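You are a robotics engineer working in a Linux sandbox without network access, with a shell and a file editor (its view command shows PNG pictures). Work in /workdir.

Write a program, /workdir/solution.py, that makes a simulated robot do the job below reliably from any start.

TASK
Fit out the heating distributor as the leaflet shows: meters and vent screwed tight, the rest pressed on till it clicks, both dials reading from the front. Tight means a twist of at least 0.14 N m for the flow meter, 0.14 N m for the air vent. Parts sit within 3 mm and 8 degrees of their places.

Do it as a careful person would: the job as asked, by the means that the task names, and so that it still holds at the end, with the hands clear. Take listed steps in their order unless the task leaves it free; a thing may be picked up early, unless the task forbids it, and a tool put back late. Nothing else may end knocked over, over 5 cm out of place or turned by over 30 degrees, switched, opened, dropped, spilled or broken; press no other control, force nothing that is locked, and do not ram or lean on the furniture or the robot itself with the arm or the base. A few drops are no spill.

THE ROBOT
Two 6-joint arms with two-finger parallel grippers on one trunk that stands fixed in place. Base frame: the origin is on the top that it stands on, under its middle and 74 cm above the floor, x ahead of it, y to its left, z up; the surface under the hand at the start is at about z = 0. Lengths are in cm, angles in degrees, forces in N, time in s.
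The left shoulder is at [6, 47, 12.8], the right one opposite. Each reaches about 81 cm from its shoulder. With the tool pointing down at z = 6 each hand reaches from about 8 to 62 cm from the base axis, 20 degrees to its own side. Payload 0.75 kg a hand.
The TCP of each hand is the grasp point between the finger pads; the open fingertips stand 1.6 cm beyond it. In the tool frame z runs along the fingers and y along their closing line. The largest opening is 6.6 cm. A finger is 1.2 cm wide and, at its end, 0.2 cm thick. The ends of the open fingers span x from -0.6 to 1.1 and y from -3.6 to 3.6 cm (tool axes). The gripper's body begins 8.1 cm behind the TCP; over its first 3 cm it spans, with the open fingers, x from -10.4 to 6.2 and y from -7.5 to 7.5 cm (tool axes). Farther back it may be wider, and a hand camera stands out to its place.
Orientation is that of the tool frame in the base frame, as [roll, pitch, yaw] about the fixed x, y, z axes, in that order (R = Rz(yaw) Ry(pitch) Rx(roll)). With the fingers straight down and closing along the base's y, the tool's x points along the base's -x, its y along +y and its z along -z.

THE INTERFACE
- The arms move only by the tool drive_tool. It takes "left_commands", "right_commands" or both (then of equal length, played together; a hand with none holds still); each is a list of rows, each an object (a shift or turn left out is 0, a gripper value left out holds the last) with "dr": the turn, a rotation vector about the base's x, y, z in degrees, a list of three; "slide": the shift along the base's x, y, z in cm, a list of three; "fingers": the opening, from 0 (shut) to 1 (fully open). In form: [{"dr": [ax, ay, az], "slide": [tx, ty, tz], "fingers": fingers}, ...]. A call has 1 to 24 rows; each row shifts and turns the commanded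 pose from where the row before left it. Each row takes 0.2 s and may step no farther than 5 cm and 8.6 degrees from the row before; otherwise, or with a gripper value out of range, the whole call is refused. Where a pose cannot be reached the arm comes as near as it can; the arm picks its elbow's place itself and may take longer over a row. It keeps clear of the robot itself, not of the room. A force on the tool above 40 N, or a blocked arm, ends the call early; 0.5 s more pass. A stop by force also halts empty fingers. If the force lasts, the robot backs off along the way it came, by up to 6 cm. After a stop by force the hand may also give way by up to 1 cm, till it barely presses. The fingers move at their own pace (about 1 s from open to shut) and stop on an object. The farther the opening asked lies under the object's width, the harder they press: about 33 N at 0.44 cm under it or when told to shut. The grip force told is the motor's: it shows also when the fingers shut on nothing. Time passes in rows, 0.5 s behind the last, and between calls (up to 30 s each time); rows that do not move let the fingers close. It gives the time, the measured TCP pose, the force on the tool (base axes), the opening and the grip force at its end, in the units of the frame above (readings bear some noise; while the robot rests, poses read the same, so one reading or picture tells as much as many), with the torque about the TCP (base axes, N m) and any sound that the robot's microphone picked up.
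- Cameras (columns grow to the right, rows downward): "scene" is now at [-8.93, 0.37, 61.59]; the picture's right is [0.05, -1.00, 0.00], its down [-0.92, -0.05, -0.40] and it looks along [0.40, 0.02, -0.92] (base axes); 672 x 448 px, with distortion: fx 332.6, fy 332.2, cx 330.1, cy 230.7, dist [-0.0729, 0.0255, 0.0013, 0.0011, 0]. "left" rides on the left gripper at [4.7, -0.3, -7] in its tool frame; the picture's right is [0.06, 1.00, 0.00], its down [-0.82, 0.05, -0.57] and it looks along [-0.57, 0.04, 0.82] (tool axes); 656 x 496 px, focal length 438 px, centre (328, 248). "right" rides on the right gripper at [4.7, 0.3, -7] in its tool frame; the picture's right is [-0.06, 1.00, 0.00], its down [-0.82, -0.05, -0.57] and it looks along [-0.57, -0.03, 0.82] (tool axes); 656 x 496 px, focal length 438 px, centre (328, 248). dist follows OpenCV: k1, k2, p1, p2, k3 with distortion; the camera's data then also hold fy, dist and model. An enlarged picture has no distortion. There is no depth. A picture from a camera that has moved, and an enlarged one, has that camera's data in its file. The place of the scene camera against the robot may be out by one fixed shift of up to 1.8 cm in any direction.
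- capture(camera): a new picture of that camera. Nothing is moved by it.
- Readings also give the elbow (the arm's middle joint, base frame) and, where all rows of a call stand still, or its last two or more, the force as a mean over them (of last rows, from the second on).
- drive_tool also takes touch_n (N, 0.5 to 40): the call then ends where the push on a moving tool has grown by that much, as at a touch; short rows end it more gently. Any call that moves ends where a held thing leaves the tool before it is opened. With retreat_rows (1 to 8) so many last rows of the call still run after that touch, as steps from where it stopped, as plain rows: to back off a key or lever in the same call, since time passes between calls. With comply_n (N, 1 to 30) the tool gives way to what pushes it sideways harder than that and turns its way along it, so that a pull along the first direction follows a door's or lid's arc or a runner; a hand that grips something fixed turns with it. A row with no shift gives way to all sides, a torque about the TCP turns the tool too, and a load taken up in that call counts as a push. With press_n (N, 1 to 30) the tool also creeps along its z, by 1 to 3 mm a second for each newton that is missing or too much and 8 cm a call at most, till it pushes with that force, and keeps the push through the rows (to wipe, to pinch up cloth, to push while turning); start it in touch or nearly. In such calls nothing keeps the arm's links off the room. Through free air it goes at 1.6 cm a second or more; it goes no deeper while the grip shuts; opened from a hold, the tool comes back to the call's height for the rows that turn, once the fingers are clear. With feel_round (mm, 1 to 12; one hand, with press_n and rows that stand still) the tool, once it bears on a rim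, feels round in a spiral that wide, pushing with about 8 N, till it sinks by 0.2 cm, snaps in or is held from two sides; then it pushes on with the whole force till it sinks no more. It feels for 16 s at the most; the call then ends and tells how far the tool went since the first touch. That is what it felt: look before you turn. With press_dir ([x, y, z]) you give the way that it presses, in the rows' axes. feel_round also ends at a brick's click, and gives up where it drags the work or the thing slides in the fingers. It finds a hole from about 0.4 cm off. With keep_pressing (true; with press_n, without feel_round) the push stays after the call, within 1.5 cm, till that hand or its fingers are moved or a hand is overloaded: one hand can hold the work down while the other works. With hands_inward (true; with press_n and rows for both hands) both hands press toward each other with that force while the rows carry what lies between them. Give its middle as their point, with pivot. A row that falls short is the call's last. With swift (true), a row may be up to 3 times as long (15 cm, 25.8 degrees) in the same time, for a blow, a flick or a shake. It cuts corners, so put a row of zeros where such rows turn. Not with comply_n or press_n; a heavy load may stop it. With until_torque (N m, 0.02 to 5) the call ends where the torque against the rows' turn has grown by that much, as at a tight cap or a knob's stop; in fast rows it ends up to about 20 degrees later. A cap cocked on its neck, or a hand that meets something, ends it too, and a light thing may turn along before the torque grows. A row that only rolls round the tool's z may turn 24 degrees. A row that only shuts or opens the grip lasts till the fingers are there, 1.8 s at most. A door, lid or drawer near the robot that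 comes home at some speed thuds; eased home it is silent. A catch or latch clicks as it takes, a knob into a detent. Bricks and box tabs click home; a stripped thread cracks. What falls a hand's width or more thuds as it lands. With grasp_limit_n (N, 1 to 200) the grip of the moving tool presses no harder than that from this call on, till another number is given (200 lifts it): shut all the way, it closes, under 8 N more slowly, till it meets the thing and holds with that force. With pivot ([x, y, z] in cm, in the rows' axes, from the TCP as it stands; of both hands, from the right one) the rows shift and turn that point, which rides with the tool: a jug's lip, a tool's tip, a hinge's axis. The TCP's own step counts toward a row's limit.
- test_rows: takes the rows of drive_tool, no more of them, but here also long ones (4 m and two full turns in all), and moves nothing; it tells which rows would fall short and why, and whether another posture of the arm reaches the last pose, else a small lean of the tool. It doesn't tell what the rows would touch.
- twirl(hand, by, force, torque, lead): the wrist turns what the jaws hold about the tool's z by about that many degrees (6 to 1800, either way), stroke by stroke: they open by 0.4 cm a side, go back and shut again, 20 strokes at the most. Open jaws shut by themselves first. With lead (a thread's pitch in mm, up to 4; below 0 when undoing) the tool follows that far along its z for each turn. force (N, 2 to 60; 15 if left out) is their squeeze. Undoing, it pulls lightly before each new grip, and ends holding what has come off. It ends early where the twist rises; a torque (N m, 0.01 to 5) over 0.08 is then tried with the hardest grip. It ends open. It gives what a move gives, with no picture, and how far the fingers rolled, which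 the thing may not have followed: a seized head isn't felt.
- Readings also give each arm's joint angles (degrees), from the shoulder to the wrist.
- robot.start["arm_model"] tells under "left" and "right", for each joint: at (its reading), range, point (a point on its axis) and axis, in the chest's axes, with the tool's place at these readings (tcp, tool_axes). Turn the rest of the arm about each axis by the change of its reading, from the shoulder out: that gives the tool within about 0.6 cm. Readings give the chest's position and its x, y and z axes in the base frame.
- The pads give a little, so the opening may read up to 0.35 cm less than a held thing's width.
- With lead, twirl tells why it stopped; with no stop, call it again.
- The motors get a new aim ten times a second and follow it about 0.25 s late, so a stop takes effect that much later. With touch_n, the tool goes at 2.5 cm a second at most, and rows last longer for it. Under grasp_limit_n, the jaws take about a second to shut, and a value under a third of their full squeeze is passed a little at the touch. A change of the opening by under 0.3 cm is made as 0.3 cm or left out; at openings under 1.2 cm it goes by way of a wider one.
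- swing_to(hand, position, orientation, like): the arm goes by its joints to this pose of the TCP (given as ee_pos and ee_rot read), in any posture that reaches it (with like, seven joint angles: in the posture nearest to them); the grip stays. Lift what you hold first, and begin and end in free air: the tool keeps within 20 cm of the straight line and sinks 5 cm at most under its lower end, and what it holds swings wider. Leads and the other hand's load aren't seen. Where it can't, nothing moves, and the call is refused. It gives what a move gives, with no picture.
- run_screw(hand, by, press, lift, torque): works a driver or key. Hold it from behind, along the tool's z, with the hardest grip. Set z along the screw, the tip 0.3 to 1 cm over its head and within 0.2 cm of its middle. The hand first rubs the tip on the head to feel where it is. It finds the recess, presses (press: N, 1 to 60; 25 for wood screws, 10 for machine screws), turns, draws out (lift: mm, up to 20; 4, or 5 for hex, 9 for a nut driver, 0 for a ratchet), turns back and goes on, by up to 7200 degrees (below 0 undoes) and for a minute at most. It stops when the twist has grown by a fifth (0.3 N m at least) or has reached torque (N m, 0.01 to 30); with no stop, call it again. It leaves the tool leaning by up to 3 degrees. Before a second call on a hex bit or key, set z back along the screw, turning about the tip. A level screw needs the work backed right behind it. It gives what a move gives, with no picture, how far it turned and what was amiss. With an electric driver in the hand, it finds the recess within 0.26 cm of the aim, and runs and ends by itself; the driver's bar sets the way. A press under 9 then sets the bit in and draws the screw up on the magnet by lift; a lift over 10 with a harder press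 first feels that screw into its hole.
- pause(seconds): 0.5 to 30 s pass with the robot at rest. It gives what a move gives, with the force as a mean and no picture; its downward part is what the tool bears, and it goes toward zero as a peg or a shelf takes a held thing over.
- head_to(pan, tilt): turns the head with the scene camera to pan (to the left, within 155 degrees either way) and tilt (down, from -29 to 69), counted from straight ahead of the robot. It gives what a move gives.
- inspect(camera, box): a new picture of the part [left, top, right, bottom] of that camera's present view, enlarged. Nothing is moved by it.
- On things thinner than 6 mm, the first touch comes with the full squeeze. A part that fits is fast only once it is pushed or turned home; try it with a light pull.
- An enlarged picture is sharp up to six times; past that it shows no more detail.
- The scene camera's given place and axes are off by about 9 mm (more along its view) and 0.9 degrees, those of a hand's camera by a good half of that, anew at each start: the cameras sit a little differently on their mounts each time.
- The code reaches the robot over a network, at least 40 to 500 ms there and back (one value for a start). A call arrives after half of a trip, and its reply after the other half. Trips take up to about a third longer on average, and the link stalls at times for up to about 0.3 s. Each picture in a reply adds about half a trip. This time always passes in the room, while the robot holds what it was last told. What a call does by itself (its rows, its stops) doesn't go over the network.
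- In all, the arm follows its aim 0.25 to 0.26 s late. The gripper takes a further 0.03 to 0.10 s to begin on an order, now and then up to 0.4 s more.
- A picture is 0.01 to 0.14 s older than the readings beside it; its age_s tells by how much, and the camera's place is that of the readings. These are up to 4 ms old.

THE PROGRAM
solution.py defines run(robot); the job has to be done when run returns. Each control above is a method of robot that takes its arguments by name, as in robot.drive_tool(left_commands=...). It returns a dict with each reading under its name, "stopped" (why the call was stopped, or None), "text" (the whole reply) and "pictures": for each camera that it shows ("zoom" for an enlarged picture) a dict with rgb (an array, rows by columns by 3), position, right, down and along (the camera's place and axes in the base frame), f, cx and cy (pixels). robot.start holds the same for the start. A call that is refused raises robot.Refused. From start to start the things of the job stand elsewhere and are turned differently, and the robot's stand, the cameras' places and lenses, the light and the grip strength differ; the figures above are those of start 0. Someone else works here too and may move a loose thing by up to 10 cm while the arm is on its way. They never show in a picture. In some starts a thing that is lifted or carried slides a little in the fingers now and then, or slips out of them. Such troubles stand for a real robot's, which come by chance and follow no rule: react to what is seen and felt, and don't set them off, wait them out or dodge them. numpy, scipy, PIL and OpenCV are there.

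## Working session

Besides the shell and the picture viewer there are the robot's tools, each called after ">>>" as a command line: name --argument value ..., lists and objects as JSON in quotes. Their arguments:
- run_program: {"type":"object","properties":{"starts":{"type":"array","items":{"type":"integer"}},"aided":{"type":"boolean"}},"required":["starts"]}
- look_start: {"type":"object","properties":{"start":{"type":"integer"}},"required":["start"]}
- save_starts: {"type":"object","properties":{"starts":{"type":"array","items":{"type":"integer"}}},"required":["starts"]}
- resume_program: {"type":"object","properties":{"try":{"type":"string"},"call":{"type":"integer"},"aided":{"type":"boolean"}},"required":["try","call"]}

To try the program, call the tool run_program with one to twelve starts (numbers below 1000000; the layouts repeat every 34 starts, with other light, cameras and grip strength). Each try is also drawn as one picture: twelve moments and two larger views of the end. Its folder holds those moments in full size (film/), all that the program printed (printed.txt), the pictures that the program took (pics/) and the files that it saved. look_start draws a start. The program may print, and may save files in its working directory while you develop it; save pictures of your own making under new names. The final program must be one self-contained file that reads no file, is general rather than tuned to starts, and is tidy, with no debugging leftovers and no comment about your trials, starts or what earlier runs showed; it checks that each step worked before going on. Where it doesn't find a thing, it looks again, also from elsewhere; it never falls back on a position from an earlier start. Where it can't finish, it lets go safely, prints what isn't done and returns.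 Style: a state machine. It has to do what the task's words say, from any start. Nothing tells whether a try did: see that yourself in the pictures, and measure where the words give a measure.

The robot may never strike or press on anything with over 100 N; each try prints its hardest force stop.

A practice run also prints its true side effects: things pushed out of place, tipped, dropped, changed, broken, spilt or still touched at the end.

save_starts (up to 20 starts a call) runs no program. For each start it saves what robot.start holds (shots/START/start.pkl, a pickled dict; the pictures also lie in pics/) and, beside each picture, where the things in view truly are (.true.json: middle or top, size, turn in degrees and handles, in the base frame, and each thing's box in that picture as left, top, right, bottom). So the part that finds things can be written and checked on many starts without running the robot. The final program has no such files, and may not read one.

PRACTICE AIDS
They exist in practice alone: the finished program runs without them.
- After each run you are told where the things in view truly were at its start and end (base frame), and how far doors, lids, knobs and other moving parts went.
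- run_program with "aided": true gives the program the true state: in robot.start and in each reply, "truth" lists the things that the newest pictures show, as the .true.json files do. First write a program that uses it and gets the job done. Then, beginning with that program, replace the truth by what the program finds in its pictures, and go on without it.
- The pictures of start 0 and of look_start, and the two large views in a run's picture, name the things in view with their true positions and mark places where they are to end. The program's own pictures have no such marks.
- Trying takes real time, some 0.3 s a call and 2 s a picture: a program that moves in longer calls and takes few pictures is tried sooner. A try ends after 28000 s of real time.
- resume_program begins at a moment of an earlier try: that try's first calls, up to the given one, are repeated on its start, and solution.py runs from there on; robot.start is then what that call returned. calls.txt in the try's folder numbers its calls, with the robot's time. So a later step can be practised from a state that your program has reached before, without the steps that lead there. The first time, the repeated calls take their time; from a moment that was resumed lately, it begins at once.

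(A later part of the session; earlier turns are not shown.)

>>> run_program --starts '[1,2,3,5,6,7,34,36,37,39,40,49]' --aided true

```text
start 1: the program ran to its end; ended at 2289 s after 1397 calls; force stops 13, the hardest at 40 N; side effects: none; picture: runs/025_start1/film.png
truly, at the start (base frame, cm): heating distributor middle [31.5, 5.6, 5.5], turned -90.0 degrees; flow meter middle [42.0, 43.5, 4.8], turned -90.0 degrees; flow meter middle [42.0, 37.9, 4.8], turned -90.0 degrees; flow meter middle [42.0, 32.3, 4.8], turned -90.0 degrees; flow meter middle [42.0, 26.7, 4.8], turned -90.0 degrees; air vent middle [42.0, -32.2, 5.2], turned -90.0 degrees; lock collar middle [34.3, 28.6, 1.9], turned -94.0 degrees; lock collar middle [48.8, 42.9, 1.2], turned -47.0 degrees; lock collar middle [48.8, 30.4, 1.2], turned -18.0 degrees; lock collar middle [35.9, 44.9, 1.9], turned 69.0 degrees; adaptor ring middle [32.4, 34.1, 1.8], turned 13.0 degrees; adaptor ring middle [28.9, 27.3, 1.8], turned 3.0 degrees; adaptor ring middle [12.7, 35.2, 0.6], turned 75.0 degrees; adaptor ring middle [19.7, 43.1, 1.8], turned -130.0 degrees; actuator head middle [50.3, -10.4, 2.6], turned 30.0 degrees; actuator head middle [53.1, -35.4, 2.0], turned 4.0 degrees
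truly, at the end (base frame, cm): heating distributor middle [31.5, 5.7, 5.5], turned -90.0 degrees; flow meter middle [35.1, 1.9, 11.2], turned 173.0 degrees; flow meter middle [35.1, -3.6, 11.2], turned 170.0 degrees; flow meter middle [35.1, 12.9, 11.2], turned -155.0 degrees; flow meter middle [35.1, 7.4, 11.2], turned -132.0 degrees; air vent middle [35.1, -9.0, 10.8], turned -145.0 degrees; lock collar middle [35.1, -3.6, 9.7], turned -172.0 degrees; lock collar middle [35.1, 7.4, 9.7], turned -102.0 degrees; lock collar middle [35.1, 12.9, 9.7], turned -78.0 degrees; lock collar middle [35.1, 1.9, 9.7], turned 17.0 degrees; adaptor ring middle [27.9, 1.9, 8.6], turned -31.0 degrees; actuator head middle [27.9, 12.9, 10.8], turned -55.0 degrees; actuator head middle [27.9, 7.4, 10.8], turned -24.0 degrees; actuator head middle [27.9, -3.6, 10.8], turned -175.0 degrees; actuator head middle [12.0, -0.2, 2.6], turned 20.0 degrees; red thermometer middle [35.1, 18.6, 9.5], turned -91.0 degrees
pick: the lock collar isn't where it was
carry: stopped in row 5 (right hand): the held thing left the tool; the commanded pose is now the measured one
carry: stopped in row 1 (right hand): the held thing left the tool; the commanded pose is now the measured one
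pick: the actuator head sticks on its seat
pick: something is in the fingers' way
Not done: actuator head 3, actuator head 4

start 2: the program ran to its end; ended at 1447 s after 991 calls; force stops 1, the hardest at 40 N; side effects: none; picture: runs/025_start2/film.png
truly, at the start (base frame, cm): heating distributor middle [31.5, -4.4, 5.5], turned -90.0 degrees; flow meter middle [42.2, 40.0, 1.2], turned 115.0 degrees; flow meter middle [42.0, 27.9, 4.8], turned -90.0 degrees; flow meter middle [42.0, 22.3, 4.8], turned -90.0 degrees; flow meter middle [42.1, 12.1, 2.4], turned -74.0 degrees; air vent middle [42.0, -42.2, 5.2], turned -90.0 degrees; lock collar middle [35.3, 18.5, 1.9], turned -90.0 degrees; lock collar middle [47.9, 30.7, 1.6], turned -119.0 degrees; lock collar middle [35.3, 34.6, 1.9], turned 57.0 degrees; lock collar middle [28.7, 18.5, 1.9], turned -90.0 degrees; adaptor ring middle [49.3, 21.4, 0.6], turned -162.0 degrees; adaptor ring middle [34.1, 28.0, 1.8], turned 167.0 degrees; adaptor ring middle [16.7, 24.4, 1.3], turned -88.0 degrees; adaptor ring middle [21.6, 34.8, 1.8], turned -13.0 degrees; actuator head middle [43.0, -8.0, 3.2], turned 27.0 degrees; actuator head middle [33.7, -42.0, 3.2], turned 21.0 degrees
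truly, at the end (base frame, cm): heating distributor middle [31.5, -4.4, 5.5], turned -90.0 degrees; flow meter middle [35.1, 2.8, 11.2], turned 125.0 degrees; flow meter middle [35.1, -13.7, 11.2], turned 5.0 degrees; flow meter middle [35.1, -8.2, 11.2], turned -118.0 degrees; flow meter middle [35.1, -2.7, 11.2], turned 21.0 degrees; air vent middle [35.1, -19.1, 10.8], turned -110.0 degrees; lock collar middle [35.1, -8.2, 9.7], turned -175.0 degrees; lock collar middle [35.1, -2.7, 9.7], turned -136.0 degrees; lock collar middle [35.1, -13.7, 9.7], turned -30.0 degrees; lock collar middle [35.1, 2.8, 9.7], turned -99.0 degrees; actuator head middle [27.9, 2.8, 10.8], turned -161.0 degrees; actuator head middle [27.9, -2.7, 10.8], turned -137.0 degrees; actuator head middle [27.9, -8.2, 10.8], turned 14.0 degrees; actuator head middle [27.9, -13.7, 10.8], turned -171.0 degrees; red thermometer middle [35.1, 8.5, 9.5], turned -90.0 degrees; blue thermometer middle [27.9, 8.5, 9.5], turned -90.0 degrees
pick: something is in the fingers' way
screw: something is in the fingers' way
The distributor is fitted out.

start 3: the program ran to its end; ended at 1615 s after 931 calls; force stops 0; side effects: none; picture: runs/025_start3/film.png
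truly, at the start (base frame, cm): heating distributor middle [31.5, -5.4, 5.5], turned -90.0 degrees; flow meter middle [41.9, 32.5, 4.8], turned -90.0 degrees; flow meter middle [41.9, 26.9, 4.8], turned -90.0 degrees; flow meter middle [41.9, 21.3, 4.8], turned -90.0 degrees; flow meter middle [41.9, 15.7, 4.8], turned -90.0 degrees; air vent middle [42.0, -43.2, 5.2], turned -90.0 degrees; lock collar middle [27.3, 23.0, 1.9], turned -62.0 degrees; lock collar middle [47.9, 30.2, 1.5], turned -179.0 degrees; lock collar middle [47.0, 17.6, 1.9], turned -68.0 degrees; lock collar middle [37.1, 32.0, 1.9], turned 30.0 degrees; adaptor ring middle [34.0, 26.1, 1.8], turned 27.0 degrees; adaptor ring middle [27.6, 30.1, 1.8], turned 5.0 degrees; adaptor ring middle [18.3, 19.2, 1.8], turned -173.0 degrees; adaptor ring middle [18.8, 33.2, 1.8], turned 96.0 degrees; actuator head middle [46.1, -16.2, 3.2], turned -76.0 degrees; actuator head middle [30.8, -42.7, 3.2], turned 99.0 degrees
truly, at the end (base frame, cm): heating distributor middle [31.4, -5.4, 5.5], turned -90.0 degrees; flow meter middle [35.0, 1.8, 11.2], turned -121.0 degrees; flow meter middle [35.0, -14.7, 11.2], turned 3.0 degrees; flow meter middle [35.0, -9.2, 11.2], turned -110.0 degrees; flow meter middle [35.0, -3.7, 11.2], turned -111.0 degrees; air vent middle [35.0, -20.1, 10.8], turned -64.0 degrees; lock collar middle [35.0, 1.8, 9.7], turned -65.0 degrees; lock collar middle [35.0, -9.2, 9.7], turned 46.0 degrees; lock collar middle [35.0, -3.7, 9.7], turned -131.0 degrees; lock collar middle [35.0, -14.7, 9.7], turned -75.0 degrees; actuator head middle [27.8, 1.8, 10.8], turned -130.0 degrees; actuator head middle [27.8, -3.7, 10.8], turned -46.0 degrees; actuator head middle [27.8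, -9.2, 10.8], turned 138.0 degrees; actuator head middle [27.8, -14.7, 10.8], turned 57.0 degrees; red thermometer middle [35.0, 7.5, 9.5], turned -92.0 degrees; blue thermometer middle [27.8, 7.5, 9.5], turned -89.0 degrees
pick: the lock collar isn't where it was
The distributor is fitted out.

start 5: the program ran to its end; ended at 1665 s after 901 calls; force stops 1, the hardest at 40 N; side effects: none; picture: runs/025_start5/film.png
truly, at the start (base frame, cm): heating distributor middle [30.9, 5.9, 5.5], turned -91.0 degrees; flow meter middle [42.1, 43.6, 4.8], turned -91.0 degrees; flow meter middle [42.0, 38.0, 4.8], turned -91.0 degrees; flow meter middle [41.9, 32.4, 4.8], turned -91.0 degrees; flow meter middle [42.7, 15.7, 2.4], turned -76.0 degrees; air vent middle [40.7, -32.1, 5.2], turned -91.0 degrees; lock collar middle [35.2, 28.7, 1.9], turned -91.0 degrees; lock collar middle [48.8, 37.4, 1.2], turned -76.0 degrees; lock collar middle [35.4, 42.3, 1.9], turned -91.0 degrees; lock collar middle [28.6, 28.8, 1.9], turned -91.0 degrees; adaptor ring middle [37.7, 37.5, 1.8], turned 98.0 degrees; adaptor ring middle [29.9, 45.2, 1.8], turned 179.0 degrees; adaptor ring middle [19.5, 42.2, 1.8], turned -175.0 degrees; adaptor ring middle [16.2, 34.5, 1.1], turned 23.0 degrees; actuator head middle [44.5, -12.5, 3.2], turned 68.0 degrees; actuator head middle [35.5, -34.6, 3.2], turned -98.0 degrees
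truly, at the end (base frame, cm): heating distributor middle [30.9, 5.9, 5.5], turned -91.0 degrees; flow meter middle [34.7, 13.0, 11.2], turned 139.0 degrees; flow meter middle [34.6, 7.5, 11.2], turned -136.0 degrees; flow meter middle [34.5, 2.0, 11.2], turned -177.0 degrees; flow meter middle [34.3, -3.5, 11.2], turned 175.0 degrees; air vent middle [34.2, -8.9, 10.8], turned -51.0 degrees; lock collar middle [34.6, 7.5, 9.7], turned -98.0 degrees; lock collar middle [34.7, 13.0, 9.7], turned -123.0 degrees; lock collar middle [34.3, -3.5, 9.7], turned 161.0 degrees; lock collar middle [34.5, 2.0, 9.7], turned -177.0 degrees; actuator head middle [27.5, 13.1, 10.8], turned 106.0 degrees; actuator head middle [27.4, 7.6, 10.8], turned -120.0 degrees; actuator head middle [27.3, 2.1, 10.8], turned -152.0 degrees; actuator head middle [27.1, -3.4, 10.8], turned -141.0 degrees; red thermometer middle [34.8, 18.7, 9.5], turned -92.0 degrees; blue thermometer middle [27.6, 18.8, 9.5], turned -91.0 degrees
The distributor is fitted out.

start 6: the program ran to its end; ended at 1801 s after 1057 calls; force stops 2, the hardest at 40 N; side effects: none; picture: runs/025_start6/film.png
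truly, at the start (base frame, cm): heating distributor middle [38.8, -5.7, 5.5], turned 99.0 degrees; flow meter middle [42.2, 40.7, 1.2], turned 88.0 degrees; flow meter middle [42.0, 27.9, 4.8], turned -90.0 degrees; flow meter middle [42.0, 22.3, 4.8], turned -90.0 degrees; flow meter middle [42.0, 16.7, 4.8], turned -90.0 degrees; air vent middle [42.0, -42.2, 5.2], turned -90.0 degrees; lock collar middle [37.7, 24.3, 1.9], turned 180.0 degrees; lock collar middle [48.0, 33.9, 1.5], turned -80.0 degrees; lock collar middle [29.4, 28.5, 1.9], turned -112.0 degrees; lock collar middle [48.2, 18.7, 1.4], turned 98.0 degrees; adaptor ring middle [33.4, 18.4, 1.8], turned -140.0 degrees; adaptor ring middle [28.3, 35.1, 1.8], turned -99.0 degrees; adaptor ring middle [13.4, 22.3, 0.6], turned 151.0 degrees; adaptor ring middle [19.2, 35.6, 1.8], turned 30.0 degrees; actuator head middle [34.0, -27.5, 3.8], turned -90.0 degrees; actuator head middle [49.8, -40.6, 2.0], turned 102.0 degrees
truly, at the end (base frame, cm): heating distributor middle [38.7, -5.6, 5.5], turned 99.0 degrees; flow meter middle [33.8, 3.1, 11.2], turned -108.0 degrees; flow meter middle [34.6, -2.4, 11.2], turned -118.0 degrees; flow meter middle [35.4, -7.8, 11.2], turned -141.0 degrees; flow meter middle [36.3, -13.3, 11.2], turned -144.0 degrees; air vent middle [33.0, 8.4, 10.8], turned 119.0 degrees; lock collar middle [36.3, -13.3, 9.7], turned 122.0 degrees; lock collar middle [34.6, -2.4, 9.7], turned -177.0 degrees; lock collar middle [35.4, -7.8, 9.7], turned -159.0 degrees; lock collar middle [33.8, 3.1, 9.7], turned -126.0 degrees; adaptor ring middle [41.7, -1.3, 8.6], turned -165.0 degrees; actuator head middle [43.4, -12.1, 10.8], turned -31.0 degrees; actuator head middle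 [42.5, -6.7, 10.8], turned -12.0 degrees; actuator head middle [41.7, -1.3, 10.8], turned -141.0 degrees; actuator head middle [40.9, 4.1, 10.8], turned -167.0 degrees; red thermometer middle [37.1, -18.9, 9.5], turned 99.0 degrees
screw: something is in the fingers' way
The distributor is fitted out.

start 7: the program ran to its end; ended at 1953 s after 1218 calls; force stops 2, the hardest at 40 N; side effects: none; picture: runs/025_start7/film.png
truly, at the start (base frame, cm): heating distributor middle [33.2, -6.0, 5.5], turned -14.0 degrees; flow meter middle [42.0, 33.5, 4.8], turned -90.0 degrees; flow meter middle [42.0, 27.9, 4.8], turned -90.0 degrees; flow meter middle [42.0, 22.3, 4.8], turned -90.0 degrees; flow meter middle [41.9, 10.7, 2.4], turned -6.0 degrees; air vent middle [42.0, -42.2, 5.2], turned -90.0 degrees; lock collar middle [35.3, 18.5, 1.9], turned -90.0 degrees; lock collar middle [37.2, 27.8, 1.9], turned 54.0 degrees; lock collar middle [46.5, 24.2, 1.9], turned 90.0 degrees; lock collar middle [27.8, 14.7, 1.9], turned -122.0 degrees; adaptor ring middle [28.1, 28.2, 1.8], turned 133.0 degrees; adaptor ring middle [31.6, 35.6, 1.8], turned -152.0 degrees; adaptor ring middle [13.1, 24.8, 0.6], turned 119.0 degrees; adaptor ring middle [20.6, 28.7, 1.8], turned -17.0 degrees; actuator head middle [29.9, -24.3, 3.2], turned 5.0 degrees; actuator head middle [35.9, -37.6, 3.2], turned -3.0 degrees
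truly, at the end (base frame, cm): heating distributor middle [33.2, -6.0, 5.5], turned -14.0 degrees; flow meter middle [32.5, -2.1, 11.2], turned -124.0 degrees; flow meter middle [37.8, -3.4, 11.2], turned -139.0 degrees; flow meter middle [43.1, -4.7, 11.2], turned -127.0 degrees; flow meter middle [27.1, -0.8, 11.2], turned 92.0 degrees; air vent middle [48.4, -6.0, 10.8], turned -8.0 degrees; lock collar middle [32.5, -2.1, 9.7], turned -154.0 degrees; lock collar middle [37.8, -3.4, 9.7], turned -3.0 degrees; lock collar middle [27.1, -0.8, 9.7], turned 52.0 degrees; lock collar middle [43.1, -4.7, 9.7], turned -119.0 degrees; actuator head middle [25.4, -7.8, 10.8], turned -155.0 degrees; actuator head middle [30.7, -9.1, 10.8], turned -124.0 degrees; actuator head middle [36.1, -10.4, 10.8], turned -98.0 degrees; actuator head middle [41.4, -11.7, 10.8], turned -60.0 degrees; red thermometer middle [21.6, 0.6, 9.5], turned -15.0 degrees; blue thermometer middle [19.8, -6.4, 9.5], turned -15.0 degrees
The distributor is fitted out.

start 34: the program ran to its end; ended at 1411 s after 963 calls; force stops 1, the hardest at 40 N; side effects: none; picture: runs/025_start34/film.png
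truly, at the start (base frame, cm): heating distributor middle [30.1, 6.0, 5.5], turned -91.0 degrees; flow meter middle [41.0, 43.7, 4.8], turned -91.0 degrees; flow meter middle [41.0, 38.1, 4.8], turned -91.0 degrees; flow meter middle [40.9, 32.5, 4.8], turned -91.0 degrees; flow meter middle [41.8, 23.5, 2.4], turned -156.0 degrees; air vent middle [40.2, -32.0, 5.2], turned -91.0 degrees; lock collar middle [34.2, 28.8, 1.9], turned -91.0 degrees; lock collar middle [34.4, 37.7, 1.9], turned -168.0 degrees; lock collar middle [48.7, 33.0, 0.7], turned -121.0 degrees; lock collar middle [26.7, 37.5, 1.9], turned 94.0 degrees; adaptor ring middle [46.0, 40.2, 1.8], turned -30.0 degrees; adaptor ring middle [28.6, 45.9, 1.8], turned -29.0 degrees; adaptor ring middle [22.8, 45.6, 1.8], turned 105.0 degrees; adaptor ring middle [21.8, 29.4, 1.8], turned -26.0 degrees; actuator head middle [42.0, -1.6, 3.2], turned 43.0 degrees; actuator head middle [31.1, -26.1, 3.2], turned -117.0 degrees
truly, at the end (base frame, cm): heating distributor middle [30.1, 6.0, 5.5], turned -91.0 degrees; flow meter middle [33.6, 2.1, 11.2], turned 167.0 degrees; flow meter middle [33.6, -3.4, 11.2], turned -115.0 degrees; flow meter middle [33.7, 7.6, 11.2], turned -117.0 degrees; flow meter middle [33.8, 13.1, 11.2], turned 34.0 degrees; air vent middle [33.5, -8.8, 10.8], turned -136.0 degrees; lock collar middle [33.8, 13.1, 9.7], turned -96.0 degrees; lock collar middle [33.7, 7.6, 9.7], turned 160.0 degrees; lock collar middle [33.6, -3.4, 9.7], turned 130.0 degrees; lock collar middle [33.6, 2.1, 9.7], turned 12.0 degrees; actuator head middle [26.6, 13.2, 10.8], turned 79.0 degrees; actuator head middle [26.5, 7.7, 10.8], turned -129.0 degrees; actuator head middle [26.4, 2.2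, 10.8], turned -40.0 degrees; actuator head middle [26.4, -3.3, 10.8], turned -126.0 degrees; red thermometer middle [33.8, 18.8, 9.5], turned -89.0 degrees; blue thermometer middle [26.6, 18.9, 9.6], turned -95.0 degrees
The distributor is fitted out.

start 36: the program ran to its end; ended at 1488 s after 990 calls; force stops 1, the hardest at 40 N; side effects: none; picture: runs/025_start36/film.png
truly, at the start (base frame, cm): heating distributor middle [31.5, -4.4, 5.5], turned -90.0 degrees; flow meter middle [42.2, 40.0, 1.2], turned 115.0 degrees; flow meter middle [42.0, 27.9, 4.8], turned -90.0 degrees; flow meter middle [42.0, 22.3, 4.8], turned -90.0 degrees; flow meter middle [42.1, 12.1, 2.4], turned -74.0 degrees; air vent middle [42.0, -42.2, 5.2], turned -90.0 degrees; lock collar middle [35.3, 18.5, 1.9], turned -90.0 degrees; lock collar middle [47.9, 30.7, 1.6], turned -119.0 degrees; lock collar middle [35.3, 34.6, 1.9], turned 57.0 degrees; lock collar middle [28.7, 18.5, 1.9], turned -90.0 degrees; adaptor ring middle [49.3, 21.4, 0.6], turned -162.0 degrees; adaptor ring middle [34.1, 28.0, 1.8], turned 167.0 degrees; adaptor ring middle [16.7, 24.4, 1.3], turned -88.0 degrees; adaptor ring middle [21.6, 34.8, 1.8], turned -13.0 degrees; actuator head middle [43.0, -8.0, 3.2], turned 27.0 degrees; actuator head middle [33.7, -42.0, 3.2], turned 21.0 degrees
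truly, at the end (base frame, cm): heating distributor middle [31.5, -4.4, 5.5], turned -90.0 degrees; flow meter middle [35.1, 2.8, 11.2], turned 125.0 degrees; flow meter middle [35.1, -13.7, 11.2], turned 27.0 degrees; flow meter middle [35.1, -8.2, 11.2], turned -116.0 degrees; flow meter middle [35.1, -2.7, 11.2], turned 144.0 degrees; air vent middle [35.1, -19.1, 10.8], turned -62.0 degrees; lock collar middle [35.1, -8.2, 9.7], turned 178.0 degrees; lock collar middle [35.1, -2.7, 9.7], turned -137.0 degrees; lock collar middle [35.1, -13.7, 9.7], turned -28.0 degrees; lock collar middle [35.1, 2.8, 9.7], turned -97.0 degrees; actuator head middle [27.9, 2.8, 10.8], turned -162.0 degrees; actuator head middle [27.9, -2.7, 10.8], turned -132.0 degrees; actuator head middle [27.9, -8.2, 10.8], turned 8.0 degrees; actuator head middle [27.9, -13.7, 10.8], turned -168.0 degrees; red thermometer middle [35.1, 8.5, 9.5], turned -91.0 degrees; blue thermometer middle [27.9, 8.5, 9.5], turned -88.0 degrees
screw: something is in the fingers' way
The distributor is fitted out.

start 37: the program ran to its end; ended at 1489 s after 962 calls; force stops 0; side effects: none; picture: runs/025_start37/film.png
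truly, at the start (base frame, cm): heating distributor middle [31.5, -5.4, 5.5], turned -90.0 degrees; flow meter middle [41.9, 32.5, 4.8], turned -90.0 degrees; flow meter middle [41.9, 26.9, 4.8], turned -90.0 degrees; flow meter middle [41.9, 21.3, 4.8], turned -90.0 degrees; flow meter middle [41.9, 15.7, 4.8], turned -90.0 degrees; air vent middle [42.0, -43.2, 5.2], turned -90.0 degrees; lock collar middle [27.3, 23.0, 1.9], turned -62.0 degrees; lock collar middle [47.9, 30.2, 1.5], turned -179.0 degrees; lock collar middle [47.0, 17.6, 1.9], turned -68.0 degrees; lock collar middle [37.1, 32.0, 1.9], turned 30.0 degrees; adaptor ring middle [34.0, 26.1, 1.8], turned 27.0 degrees; adaptor ring middle [27.6, 30.1, 1.8], turned 5.0 degrees; adaptor ring middle [18.3, 19.2, 1.8], turned -173.0 degrees; adaptor ring middle [18.8, 33.2, 1.8], turned 96.0 degrees; actuator head middle [46.1, -16.2, 3.2], turned -76.0 degrees; actuator head middle [30.8, -42.7, 3.2], turned 99.0 degrees
truly, at the end (base frame, cm): heating distributor middle [31.4, -5.4, 5.5], turned -90.0 degrees; flow meter middle [35.0, 1.8, 11.2], turned 152.0 degrees; flow meter middle [35.0, -3.7, 11.2], turned -143.0 degrees; flow meter middle [35.0, -9.2, 11.2], turned -129.0 degrees; flow meter middle [35.0, -14.7, 11.2], turned -121.0 degrees; air vent middle [35.0, -20.1, 10.8], turned -49.0 degrees; lock collar middle [35.0, -9.2, 9.7], turned -146.0 degrees; lock collar middle [35.0, -3.7, 9.7], turned 170.0 degrees; lock collar middle [35.0, 1.8, 9.7], turned -149.0 degrees; lock collar middle [35.0, -14.7, 9.7], turned -74.0 degrees; actuator head middle [27.8, 1.8, 10.8], turned -140.0 degrees; actuator head middle [27.8, -3.7, 10.8], turned -43.0 degrees; actuator head middle [27.8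, -9.2, 10.8], turned 131.0 degrees; actuator head middle [27.8, -14.7, 10.8], turned 106.0 degrees; red thermometer middle [35.0, 7.5, 9.5], turned -90.0 degrees; blue thermometer middle [27.8, 7.5, 9.5], turned -89.0 degrees
The distributor is fitted out.

start 39: the program ran to its end; ended at 1493 s after 1039 calls; force stops 0; side effects: none; picture: runs/025_start39/film.png
truly, at the start (base frame, cm): heating distributor middle [30.9, 5.9, 5.5], turned -91.0 degrees; flow meter middle [42.1, 43.6, 4.8], turned -91.0 degrees; flow meter middle [42.0, 38.0, 4.8], turned -91.0 degrees; flow meter middle [41.9, 32.4, 4.8], turned -91.0 degrees; flow meter middle [42.7, 15.7, 2.4], turned -76.0 degrees; air vent middle [40.7, -32.1, 5.2], turned -91.0 degrees; lock collar middle [35.2, 28.7, 1.9], turned -91.0 degrees; lock collar middle [48.8, 37.4, 1.2], turned -76.0 degrees; lock collar middle [35.4, 42.3, 1.9], turned -91.0 degrees; lock collar middle [28.6, 28.8, 1.9], turned -91.0 degrees; adaptor ring middle [37.7, 37.5, 1.8], turned 98.0 degrees; adaptor ring middle [29.9, 45.2, 1.8], turned 179.0 degrees; adaptor ring middle [19.5, 42.2, 1.8], turned -175.0 degrees; adaptor ring middle [16.2, 34.5, 1.1], turned 23.0 degrees; actuator head middle [44.5, -12.5, 3.2], turned 68.0 degrees; actuator head middle [35.5, -34.6, 3.2], turned -98.0 degrees
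truly, at the end (base frame, cm): heating distributor middle [30.9, 5.8, 5.5], turned -91.0 degrees; flow meter middle [34.5, 7.5, 11.2], turned -136.0 degrees; flow meter middle [34.4, 2.0, 11.2], turned 1.0 degrees; flow meter middle [34.3, -3.5, 11.2], turned -101.0 degrees; flow meter middle [34.7, 13.0, 11.2], turned 142.0 degrees; air vent middle [34.2, -8.9, 10.8], turned -56.0 degrees; lock collar middle [34.3, -3.5, 9.7], turned 179.0 degrees; lock collar middle [34.5, 7.5, 9.7], turned -124.0 degrees; lock collar middle [34.7, 13.0, 9.7], turned -79.0 degrees; lock collar middle [34.4, 2.0, 9.7], turned -165.0 degrees; actuator head middle [27.5, 13.1, 10.8], turned -126.0 degrees; actuator head middle [27.3, 7.6, 10.8], turned -114.0 degrees; actuator head middle [27.2, 2.1, 10.8], turned -146.0 degrees; actuator head middle [27.1, -3.4, 10.8], turned -141.0 degrees; red thermometer middle [34.8, 18.7, 9.5], turned -88.0 degrees; blue thermometer middle [27.6, 18.8, 9.5], turned -85.0 degrees
pick: the lock collar isn't where it was
The distributor is fitted out.

start 40: the program ran to its end; ended at 1787 s after 1016 calls; force stops 1, the hardest at 40 N; side effects: none; picture: runs/025_start40/film.png
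truly, at the start (base frame, cm): heating distributor middle [38.8, -5.7, 5.5], turned 99.0 degrees; flow meter middle [42.2, 40.7, 1.2], turned 88.0 degrees; flow meter middle [42.0, 27.9, 4.8], turned -90.0 degrees; flow meter middle [42.0, 22.3, 4.8], turned -90.0 degrees; flow meter middle [42.0, 16.7, 4.8], turned -90.0 degrees; air vent middle [42.0, -42.2, 5.2], turned -90.0 degrees; lock collar middle [37.7, 24.3, 1.9], turned 180.0 degrees; lock collar middle [48.0, 33.9, 1.5], turned -80.0 degrees; lock collar middle [29.4, 28.5, 1.9], turned -112.0 degrees; lock collar middle [48.2, 18.7, 1.4], turned 98.0 degrees; adaptor ring middle [33.4, 18.4, 1.8], turned -140.0 degrees; adaptor ring middle [28.3, 35.1, 1.8], turned -99.0 degrees; adaptor ring middle [13.4, 22.3, 0.6], turned 151.0 degrees; adaptor ring middle [19.2, 35.6, 1.8], turned 30.0 degrees; actuator head middle [34.0, -27.5, 3.8], turned -90.0 degrees; actuator head middle [49.8, -40.6, 2.0], turned 102.0 degrees
truly, at the end (base frame, cm): heating distributor middle [38.8, -5.6, 5.5], turned 99.0 degrees; flow meter middle [33.8, 3.0, 11.2], turned -108.0 degrees; flow meter middle [34.6, -2.4, 11.2], turned -122.0 degrees; flow meter middle [35.5, -7.9, 11.2], turned -149.0 degrees; flow meter middle [36.3, -13.3, 11.2], turned -137.0 degrees; air vent middle [33.0, 8.3, 10.8], turned 125.0 degrees; lock collar middle [36.3, -13.3, 9.7], turned 111.0 degrees; lock collar middle [34.6, -2.4, 9.7], turned -176.0 degrees; lock collar middle [35.5, -7.9, 9.7], turned -150.0 degrees; lock collar middle [33.8, 3.0, 9.7], turned -125.0 degrees; adaptor ring middle [41.8, -1.3, 8.6], turned -111.0 degrees; actuator head middle [43.5, -12.2, 10.8], turned -35.0 degrees; actuator head middle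 [42.6, -6.8, 10.8], turned -41.0 degrees; actuator head middle [41.8, -1.3, 10.8], turned 178.0 degrees; actuator head middle [40.9, 4.1, 10.8], turned -170.0 degrees; red thermometer middle [37.2, -18.9, 9.5], turned 99.0 degrees
The distributor is fitted out.

start 49: the program ran to its end; ended at 1649 s after 1138 calls; force stops 0; side effects: none; picture: runs/025_start49/film.png
truly, at the start (base frame, cm): heating distributor middle [31.5, -4.4, 5.5], turned -90.0 degrees; flow meter middle [42.0, 33.5, 4.8], turned -90.0 degrees; flow meter middle [42.0, 27.9, 4.8], turned -90.0 degrees; flow meter middle [42.0, 22.3, 4.8], turned -90.0 degrees; flow meter middle [43.4, 12.3, 2.4], turned -33.0 degrees; air vent middle [42.0, -42.2, 5.2], turned -90.0 degrees; lock collar middle [34.7, 21.1, 1.9], turned 119.0 degrees; lock collar middle [48.0, 31.4, 1.5], turned 21.0 degrees; lock collar middle [29.9, 31.0, 1.9], turned -64.0 degrees; lock collar middle [28.7, 20.3, 1.9], turned -120.0 degrees; adaptor ring middle [28.7, 25.3, 1.8], turned -90.0 degrees; adaptor ring middle [47.9, 23.5, 1.4], turned 44.0 degrees; adaptor ring middle [18.2, 31.6, 1.8], turned 6.0 degrees; adaptor ring middle [2.7, 21.8, 0.6], turned -113.0 degrees; actuator head middle [43.1, -12.4, 3.2], turned 143.0 degrees; actuator head middle [36.5, -43.7, 3.2], turned 136.0 degrees
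truly, at the end (base frame, cm): heating distributor middle [31.5, -4.4, 5.5], turned -90.0 degrees; flow meter middle [35.1, -8.2, 11.2], turned -119.0 degrees; flow meter middle [35.1, -13.7, 11.2], turned 21.0 degrees; flow meter middle [35.1, -2.7, 11.2], turned -104.0 degrees; flow meter middle [35.1, 2.8, 11.2], turned 116.0 degrees; air vent middle [35.1, -19.1, 10.8], turned -60.0 degrees; lock collar middle [35.1, -13.7, 9.7], turned 72.0 degrees; lock collar middle [48.1, 31.4, 1.4], turned 21.0 degrees; lock collar middle [35.1, -8.2, 9.7], turned -162.0 degrees; lock collar middle [35.1, -2.7, 9.7], turned -9.0 degrees; actuator head middle [27.9, 2.8, 10.8], turned -161.0 degrees; actuator head middle [27.9, -2.7, 10.8], turned -172.0 degrees; actuator head middle [27.9, -8.2, 10.8], turned -60.0 degrees; actuator head middle [27.9, -13.7, 10.8], turned -179.0 degrees; red thermometer middle [35.1, 8.5, 9.5], turned -91.0 degrees; blue thermometer middle [27.9, 8.5, 9.5], turned -91.0 degrees
screw: something is in the fingers' way
approach: no way to take hold of this lock collar
approach: no way to take hold of this lock collar
pick: the blue dial isn't where it was
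Not done: lock collar 1
```

```bash
cd /workdir; ./S 25 1 | awk '/actuator/{f=1} f' | cut -c1-170 | head -150
```

```text
APPROACH #681 t1219 ('actuator head', 0) left sb0.0 at [53.17 -36.08 2.08] tilt 90 cost 4.8 right slant 45 elbow 69
CARRY #691 t1238 ('actuator head', 0) right sb0.0
PERCH #695 t1253 ('actuator head', 0) right sb0.0 at [28.13 13.08 13.25] tilt 1 cost 2.9 right slant 45 elbow 77
PRESS_ON_TOP #709 t1268 ('actuator head', 0) right sb0.0 at [28.25 12.56 10.84] tilt 1 cost 0.3 left slant 0 elbow 
 #719 drive_tool stopped in row 1 (left hand) at 40 N 
APPROACH #723 t1295 ('actuator head', 1) left sb0.0 at [28.36 12.74 10.88] tilt 1 cost 0.4 left slant 0 elbow 95
DRAW_OFF #727 t1300 ('actuator head', 1) left sb0.0
CARRY #735 t1310 ('actuator head', 1) left sb0.0
PERCH #737 t1313 ('actuator head', 1) left sb0.0 at [28.16 7.14 13.98] tilt 0 cost 0.1 left slant 1 elbow 81
PRESS #746 t1322 ('actuator head', 1) left sb0.0
 #748 drive_tool heard: snap
APPROACH #751 t1328 ('actuator head', 0) left sb1.5 at [50.6 -11.48 2.5] tilt 180 cost 15.3 right slant 50 elbow 95
CARRY #761 t1348 ('actuator head', 0) right sb1.5
SET_DOWN #764 t1358 ('actuator head', 0) right sb1.5 at [11.24 -8.87 5.35] tilt 89 cost 10.9 right slant 41 elbow 1
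APPROACH #769 t1365 ('actuator head', 0) right sb2.1 at [9.88 -9.58 1.94] tilt 90 cost 5.0 left slant 35 elbow 70
CARRY #782 t1391 ('actuator head', 0) left sb2.1
PERCH #785 t1401 ('actuator head', 0) left sb2.1 at [28.41 12.4 13.76] tilt 3 cost 3.4 left slant 50 elbow 124
PRESS_ON_TOP #796 t1413 ('actuator head', 0) left sb2.1 at [28.31 12.57 10.97] tilt 1 cost 0.4 left slant 0 elbow 9
 #805 drive_tool heard: snap
APPROACH #808 t1433 ('actuator head', 2) left sb0.0 at [20.26 -18.81 3.2] tilt 90 cost 4.8 right slant 40 elbow 105
CARRY #818 t1452 ('actuator head', 2) right sb0.0
 #819 drive_tool stopped in row 5 (right hand): the held thing left the tool; the commanded pose is now the measured one
MISHAP #819 carry stopped in row 5 (right hand): the held thing left the tool; the commanded pose is now the measured one
RECOVER #819 t1456 ('actuator head', 2) right sb1.0
LOST #821 t1459 ('actuator head', 2) right sb1.0
 survey right [0, 0, 0, 0, 2, 1, 1] missing [0, 0, 0, 0, 0, 0, 0]
APPROACH #822 t1459 ('actuator head', 2) right sb1.7 at [21.53 -19.69 3.79] tilt 180 cost 11.0 right slant 45 elbow
CARRY #833 t1475 ('actuator head', 2) right sb1.7
SET_DOWN #836 t1484 ('actuator head', 2) right sb1.7 at [25.57 -24.89 5.78] tilt 88 cost 9.5 right slant 45 elbow 1
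APPROACH #842 t1492 ('actuator head', 2) right sb2.3 at [25.56 -25.04 3.15] tilt 90 cost 5.3 right slant 30 elbow 1
CARRY #854 t1508 ('actuator head', 2) right sb2.3
PERCH #857 t1517 ('actuator head', 2) right sb2.3 at [28.18 1.53 13.76] tilt 1 cost 4.6 right slant 55 elbow 111
PRESS_ON_TOP #869 t1530 ('actuator head', 2) right sb2.3 at [28.26 1.59 10.94] tilt 1 cost 0.6 left slant 5 elbow 7
 spot #884 False sup 0.47 agr 0.64 shr 0.13 n7 moved [0. 0. 0.] 0 tilt 0 seat [0. 0. 0.] 
APPROACH #884 t1557 ('actuator head', 3) left sb0.0 at [28.07 1.66 10.74] tilt 0 cost 1.0 right slant 5 elbow 61
DRAW_OFF #889 t1570 ('actuator head', 3) right sb0.0
 hold #897 False sup 0.25 agr 0.77 shr 0.92 n8 moved [0. 0. 0.] turn 0.0 grip [0.33 -0. 0.84] w 3.59 
CARRY #897 t1579 ('actuator head', 3) right sb0.0
 #898 drive_tool stopped in row 1 (right hand): the held thing left the tool; the commanded pose is now the measured one
MISHAP #898 carry stopped in row 1 (right hand): the held thing left the tool; the commanded pose is now the measured one
RECOVER #898 t1583 ('actuator head', 3) right sb1.0
LOST #900 t1586 ('actuator head', 3) right sb1.0
 survey right [0, 0, 0, 0, 1, 1, 1] missing [0, 0, 0, 0, 0, 0, 0]
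APPROACH #901 t1586 ('actuator head', 3) right sb1.7 at [19.63 -32.66 3.14] tilt 89 cost 4.8 right slant 34 elbow 1
CARRY #910 t1599 ('actuator head', 3) right sb1.7
PERCH #913 t1607 ('actuator head', 3) right sb1.7 at [28.12 -4.09 13.9] tilt 1 cost 3.9 right slant 58 elbow 111
PRESS_ON_TOP #926 t1622 ('actuator head', 3) right sb1.7 at [27.98 -3.98 10.81] tilt 1 cost 0.4 right slant 0 elbow
APPROACH #940 t1643 ('actuator head', 3) right sb3.2 at [27.96 -3.94 10.8] tilt 0 cost 0.5 right slant 0 elbow 74
DRAW_OFF #944 t1649 ('actuator head', 3) right sb3.2
MISHAP #949 pick the actuator head sticks on its seat
RECOVER #949 t1655 ('actuator head', 3) right sb4.2
APPROACH #953 t1660 ('actuator head', 3) right sb5.7 at [28.03 -4.02 10.63] tilt 0 cost 0.5 right slant 0 elbow 74
DRAW_OFF #958 t1670 ('actuator head', 3) right sb5.7
CARRY #966 t1680 ('actuator head', 3) right sb5.7
PERCH #968 t1683 ('actuator head', 3) right sb5.7 at [27.85 -4.09 13.41] tilt 1 cost 0.6 right slant 1 elbow 73
PRESS #976 t1691 ('actuator head', 3) right sb5.7
PRESS_ON_TOP #983 t1699 ('actuator head', 3) right sb7.2 at [28.03 -3.95 10.72] tilt 0 cost 0.2 right slant 0 elbow
 #992 drive_tool stopped in row 1 (right hand) at 40 N 
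 #993 drive_tool stopped in row 1 (right hand) at 40 N 
APPROACH #997 t1716 ('actuator head', 3) right sb8.7 at [27.98 -4. 10.84] tilt 0 cost 0.6 right slant 0 elbow 74
DRAW_OFF #1001 t1722 ('actuator head', 3) right sb8.7
CARRY #1012 t1735 ('actuator head', 3) right sb8.7
PERCH #1014 t1741 ('actuator head', 3) right sb8.7 at [28.21 -3.79 13.82] tilt 1 cost 0.7 right slant 0 elbow 73
PRESS #1021 t1748 ('actuator head', 3) right sb8.7
PRESS_ON_TOP #1028 t1756 ('actuator head', 3) right sb10.2 at [27.99 -4.03 10.76] tilt 0 cost 0.6 right slant 0 elb
 #1038 drive_tool stopped in row 1 (right hand) at 40 N 
 #1039 drive_tool stopped in row 1 (right hand) at 40 N 
APPROACH #1043 t1779 ('actuator head', 3) right sb11.7 at [27.96 -4.04 10.86] tilt 0 cost 0.9 right slant 0 elbow 7
DRAW_OFF #1047 t1786 ('actuator head', 3) right sb11.7
MISHAP #1050 pick something is in the fingers' way
RECOVER #1050 t1790 ('actuator head', 3) right sb12.7
 survey scene [0, 0, 0, 0, 0, 1, 1] missing [0, 0, 0, 0, 0, 0, 0]
APPROACH #1061 t1799 ('actuator head', 3) right sb12.7 at [27.94 -3.95 10.86] tilt 0 cost 1.1 right slant 5 elbow 7
DRAW_OFF #1066 t1815 ('actuator head', 3) right sb12.7
CARRY #1074 t1825 ('actuator head', 3) right sb12.7
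PERCH #1079 t1836 ('actuator head', 3) right sb12.7 at [27.86 -4.16 13.56] tilt 1 cost 1.6 right slant 5 elbow 67
PRESS #1087 t1844 ('actuator head', 3) right sb12.7
PRESS_ON_TOP #1094 t1853 ('actuator head', 2) right sb3.8 at [28.18 1.48 10.75] tilt 0 cost 0.7 left slant 5 elbow 
 #1107 drive_tool stopped in row 1 (left hand) at 40 N 
 #1108 drive_tool stopped in row 2 (left hand) at 40 N 
APPROACH #1111 t1881 ('actuator head', 2) left sb5.3 at [28.11 1.71 10.89] tilt 1 cost 1.1 left slant 5 elbow 68
DRAW_OFF #1115 t1886 ('actuator head', 2) left sb5.3
CARRY #1125 t1899 ('actuator head', 2) left sb5.3
PERCH #1128 t1907 ('actuator head', 2) left sb5.3 at [28.23 1.92 13.31] tilt 1 cost 0.8 left slant 5 elbow 64
PRESS #1138 t1917 ('actuator head', 2) left sb5.3
PRESS_ON_TOP #1145 t1926 ('actuator head', 2) left sb6.8 at [28.06 1.68 10.88] tilt 0 cost 0.6 left slant 0 elbow 6
 #1155 drive_tool stopped in row 1 (left hand) at 40 N 
 #1158 drive_tool stopped in row 1 (left hand) at 40 N 
APPROACH #1161 t1945 ('actuator head', 2) left sb8.3 at [28.07 1.7 10.9] tilt 0 cost 1.1 left slant 0 elbow 67
DRAW_OFF #1165 t1950 ('actuator head', 2) left sb8.3
CARRY #1173 t1960 ('actuator head', 2) left sb8.3
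PERCH #1175 t1963 ('actuator head', 2) left sb8.3 at [28.01 1.68 13.97] tilt 0 cost 0.7 left slant 0 elbow 67
PRESS #1183 t1972 ('actuator head', 2) left sb8.3
PRESS_ON_TOP #1190 t1981 ('actuator head', 2) left sb9.8 at [28.17 1.65 10.84] tilt 0 cost 0.7 left slant 0 elbow 6
 #1199 drive_tool stopped in row 1 (left hand) at 40 N 
 #1201 drive_tool stopped in row 1 (left hand) at 40 N 
APPROACH #1204 t1999 ('actuator head', 2) left sb11.3 at [28.08 1.7 10.9] tilt 1 cost 1.1 left slant 5 elbow 68
DRAW_OFF #1209 t2010 ('actuator head', 2) left sb11.3
CARRY #1220 t2024 ('actuator head', 2) left sb11.3
PERCH #1222 t2027 ('actuator head', 2) left sb11.3 at [27.72 1.98 13.66] tilt 0 cost 1.3 left slant 5 elbow 68
PRESS #1231 t2037 ('actuator head', 2) left sb11.3
PRESS_ON_TOP #1238 t2045 ('actuator head', 2) left sb12.8 at [28.12 1.76 10.77] tilt 1 cost 0.8 left slant 5 elbow
 #1247 drive_tool stopped in row 1 (left hand) at 40 N 
 #1249 drive_tool stopped in row 1 (left hand) at 40 N 
APPROACH #1252 t2063 ('actuator head', 2) left sb14.3 at [28.14 1.73 10.9] tilt 0 cost 1.6 left slant 5 elbow 72
DRAW_OFF #1256 t2069 ('actuator head', 2) left sb14.3
CARRY #1266 t2081 ('actuator head', 2) left sb14.3
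SET_DOWN #1268 t2086 ('actuator head', 2) left sb14.3 at [12.01 0.3 5.16] tilt 0 cost 2.3 left slant 5 elbow 90
APPROACH #1273 t2092 ('red dial', 0) left sb0.0 at [31.05 -25.92 2.54] tilt 51 cost 6.8 right slant 21 elbow 135
CARRY #1283 t2110 ('red dial', 0) right sb0.0
SET_DOWN #1285 t2115 ('red dial', 0) right sb0.0 at [14.56 -8.24 4.21] tilt 1 cost 6.2 right slant 32 elbow 74
APPROACH #1291 t2122 ('red dial', 0) right sb0.6 at [14.48 -8.07 1.56] tilt 0 cost 3.2 left slant 10 elbow 68
CARRY #1303 t2145 ('red dial', 0) left sb0.6
PERCH #1305 t2150 ('red dial', 0) left sb0.6 at [35.52 18.41 12.89] tilt 0 cost 2.8 left slant 10 elbow 102
FACE #1315 t2161 ('red dial', 0) left sb0.6
PRESS #1336 t2193 ('red dial', 0) left sb0.6
 #1337 drive_tool heard: snap
APPROACH #1340 t2198 ('blue dial', 0) left sb0.0 at [36.56 -18.86 2.86] tilt 0 cost 6.1 right slant 10 elbow 109
CARRY #1351 t2216 ('blue dial', 0) right sb0.0
SET_DOWN #1353 t2220 ('blue dial', 0) right sb0.0 at [14.57 8.06 3.94] tilt 0 cost 5.8 right slant 10 elbow 67
APPROACH #1359 t2228 ('blue dial', 0) right sb0.6 at [14.36 7.99 1.52] tilt 0 cost 3.4 left slant 0 elbow 105
CARRY #1371 t2250 ('blue dial', 0) left sb0.6
PERCH #1373 t2254 ('blue dial', 0) left sb0.6 at [28.48 17.8 13.07] tilt 1 cost 3.1 left slant 1 elbow 106
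FACE #1384 t2266 ('blue dial', 0) left sb0.6
PRESS #1392 t2279 ('blue dial', 0) left sb0.6
 #1393 drive_tool heard: snap
FINISH #1396 t2284 ('blue dial', 0) left sb0.6
END #1397 t2288 mem271 [-2.9 0.97 -0.85 5.1 -2.65 1.5 -0.04 -0.08 -0.36 -1.83 1.11 4.01 0.04 -0.25 -0.33 0.42 -0.46 -0.37 -
```

```bash
cd /workdir && for s in 1 2 3 5 6 7 34 36 37 39 40 49; do echo -n "$s: "; grep -h "misturn\|^PRESS .*dial" runs/025_start$s/log.txt | awk '{if ($1=="misturn") printf "%.1f ", $2; else printf "P "}'; echo; done
```

```text
1: -127.1 0.0 -0.2 -0.6 P 0.1 -65.9 4.0 P -4.4 
2: 154.8 0.6 P -0.1 -119.3 1.3 P -0.6 
3: -64.3 0.0 0.1 -1.9 P 1.0 9.9 1.3 P -1.0 
5: -119.5 -1.0 P 0.5 95.5 0.4 P -1.2 
6: 123.2 1.2 P -0.8 145.0 2.0 P -0.3 
7: -114.3 -0.7 P 1.0 26.9 -1.5 P 1.0 
34: -144.5 0.0 -0.3 1.8 P -1.9 -27.2 -4.6 P 3.5 
36: 153.1 -0.2 P 0.2 -122.9 2.6 P -2.9 
37: -72.7 -0.1 P -0.6 4.0 2.4 P -1.3 
39: -71.6 0.0 0.8 2.7 P -3.3 146.1 5.7 P -6.0 
40: 123.4 0.6 P -0.5 144.3 1.3 P -0.6 
49: 148.9 -0.7 P 0.0 101.9 -0.7 P 0.6 
```

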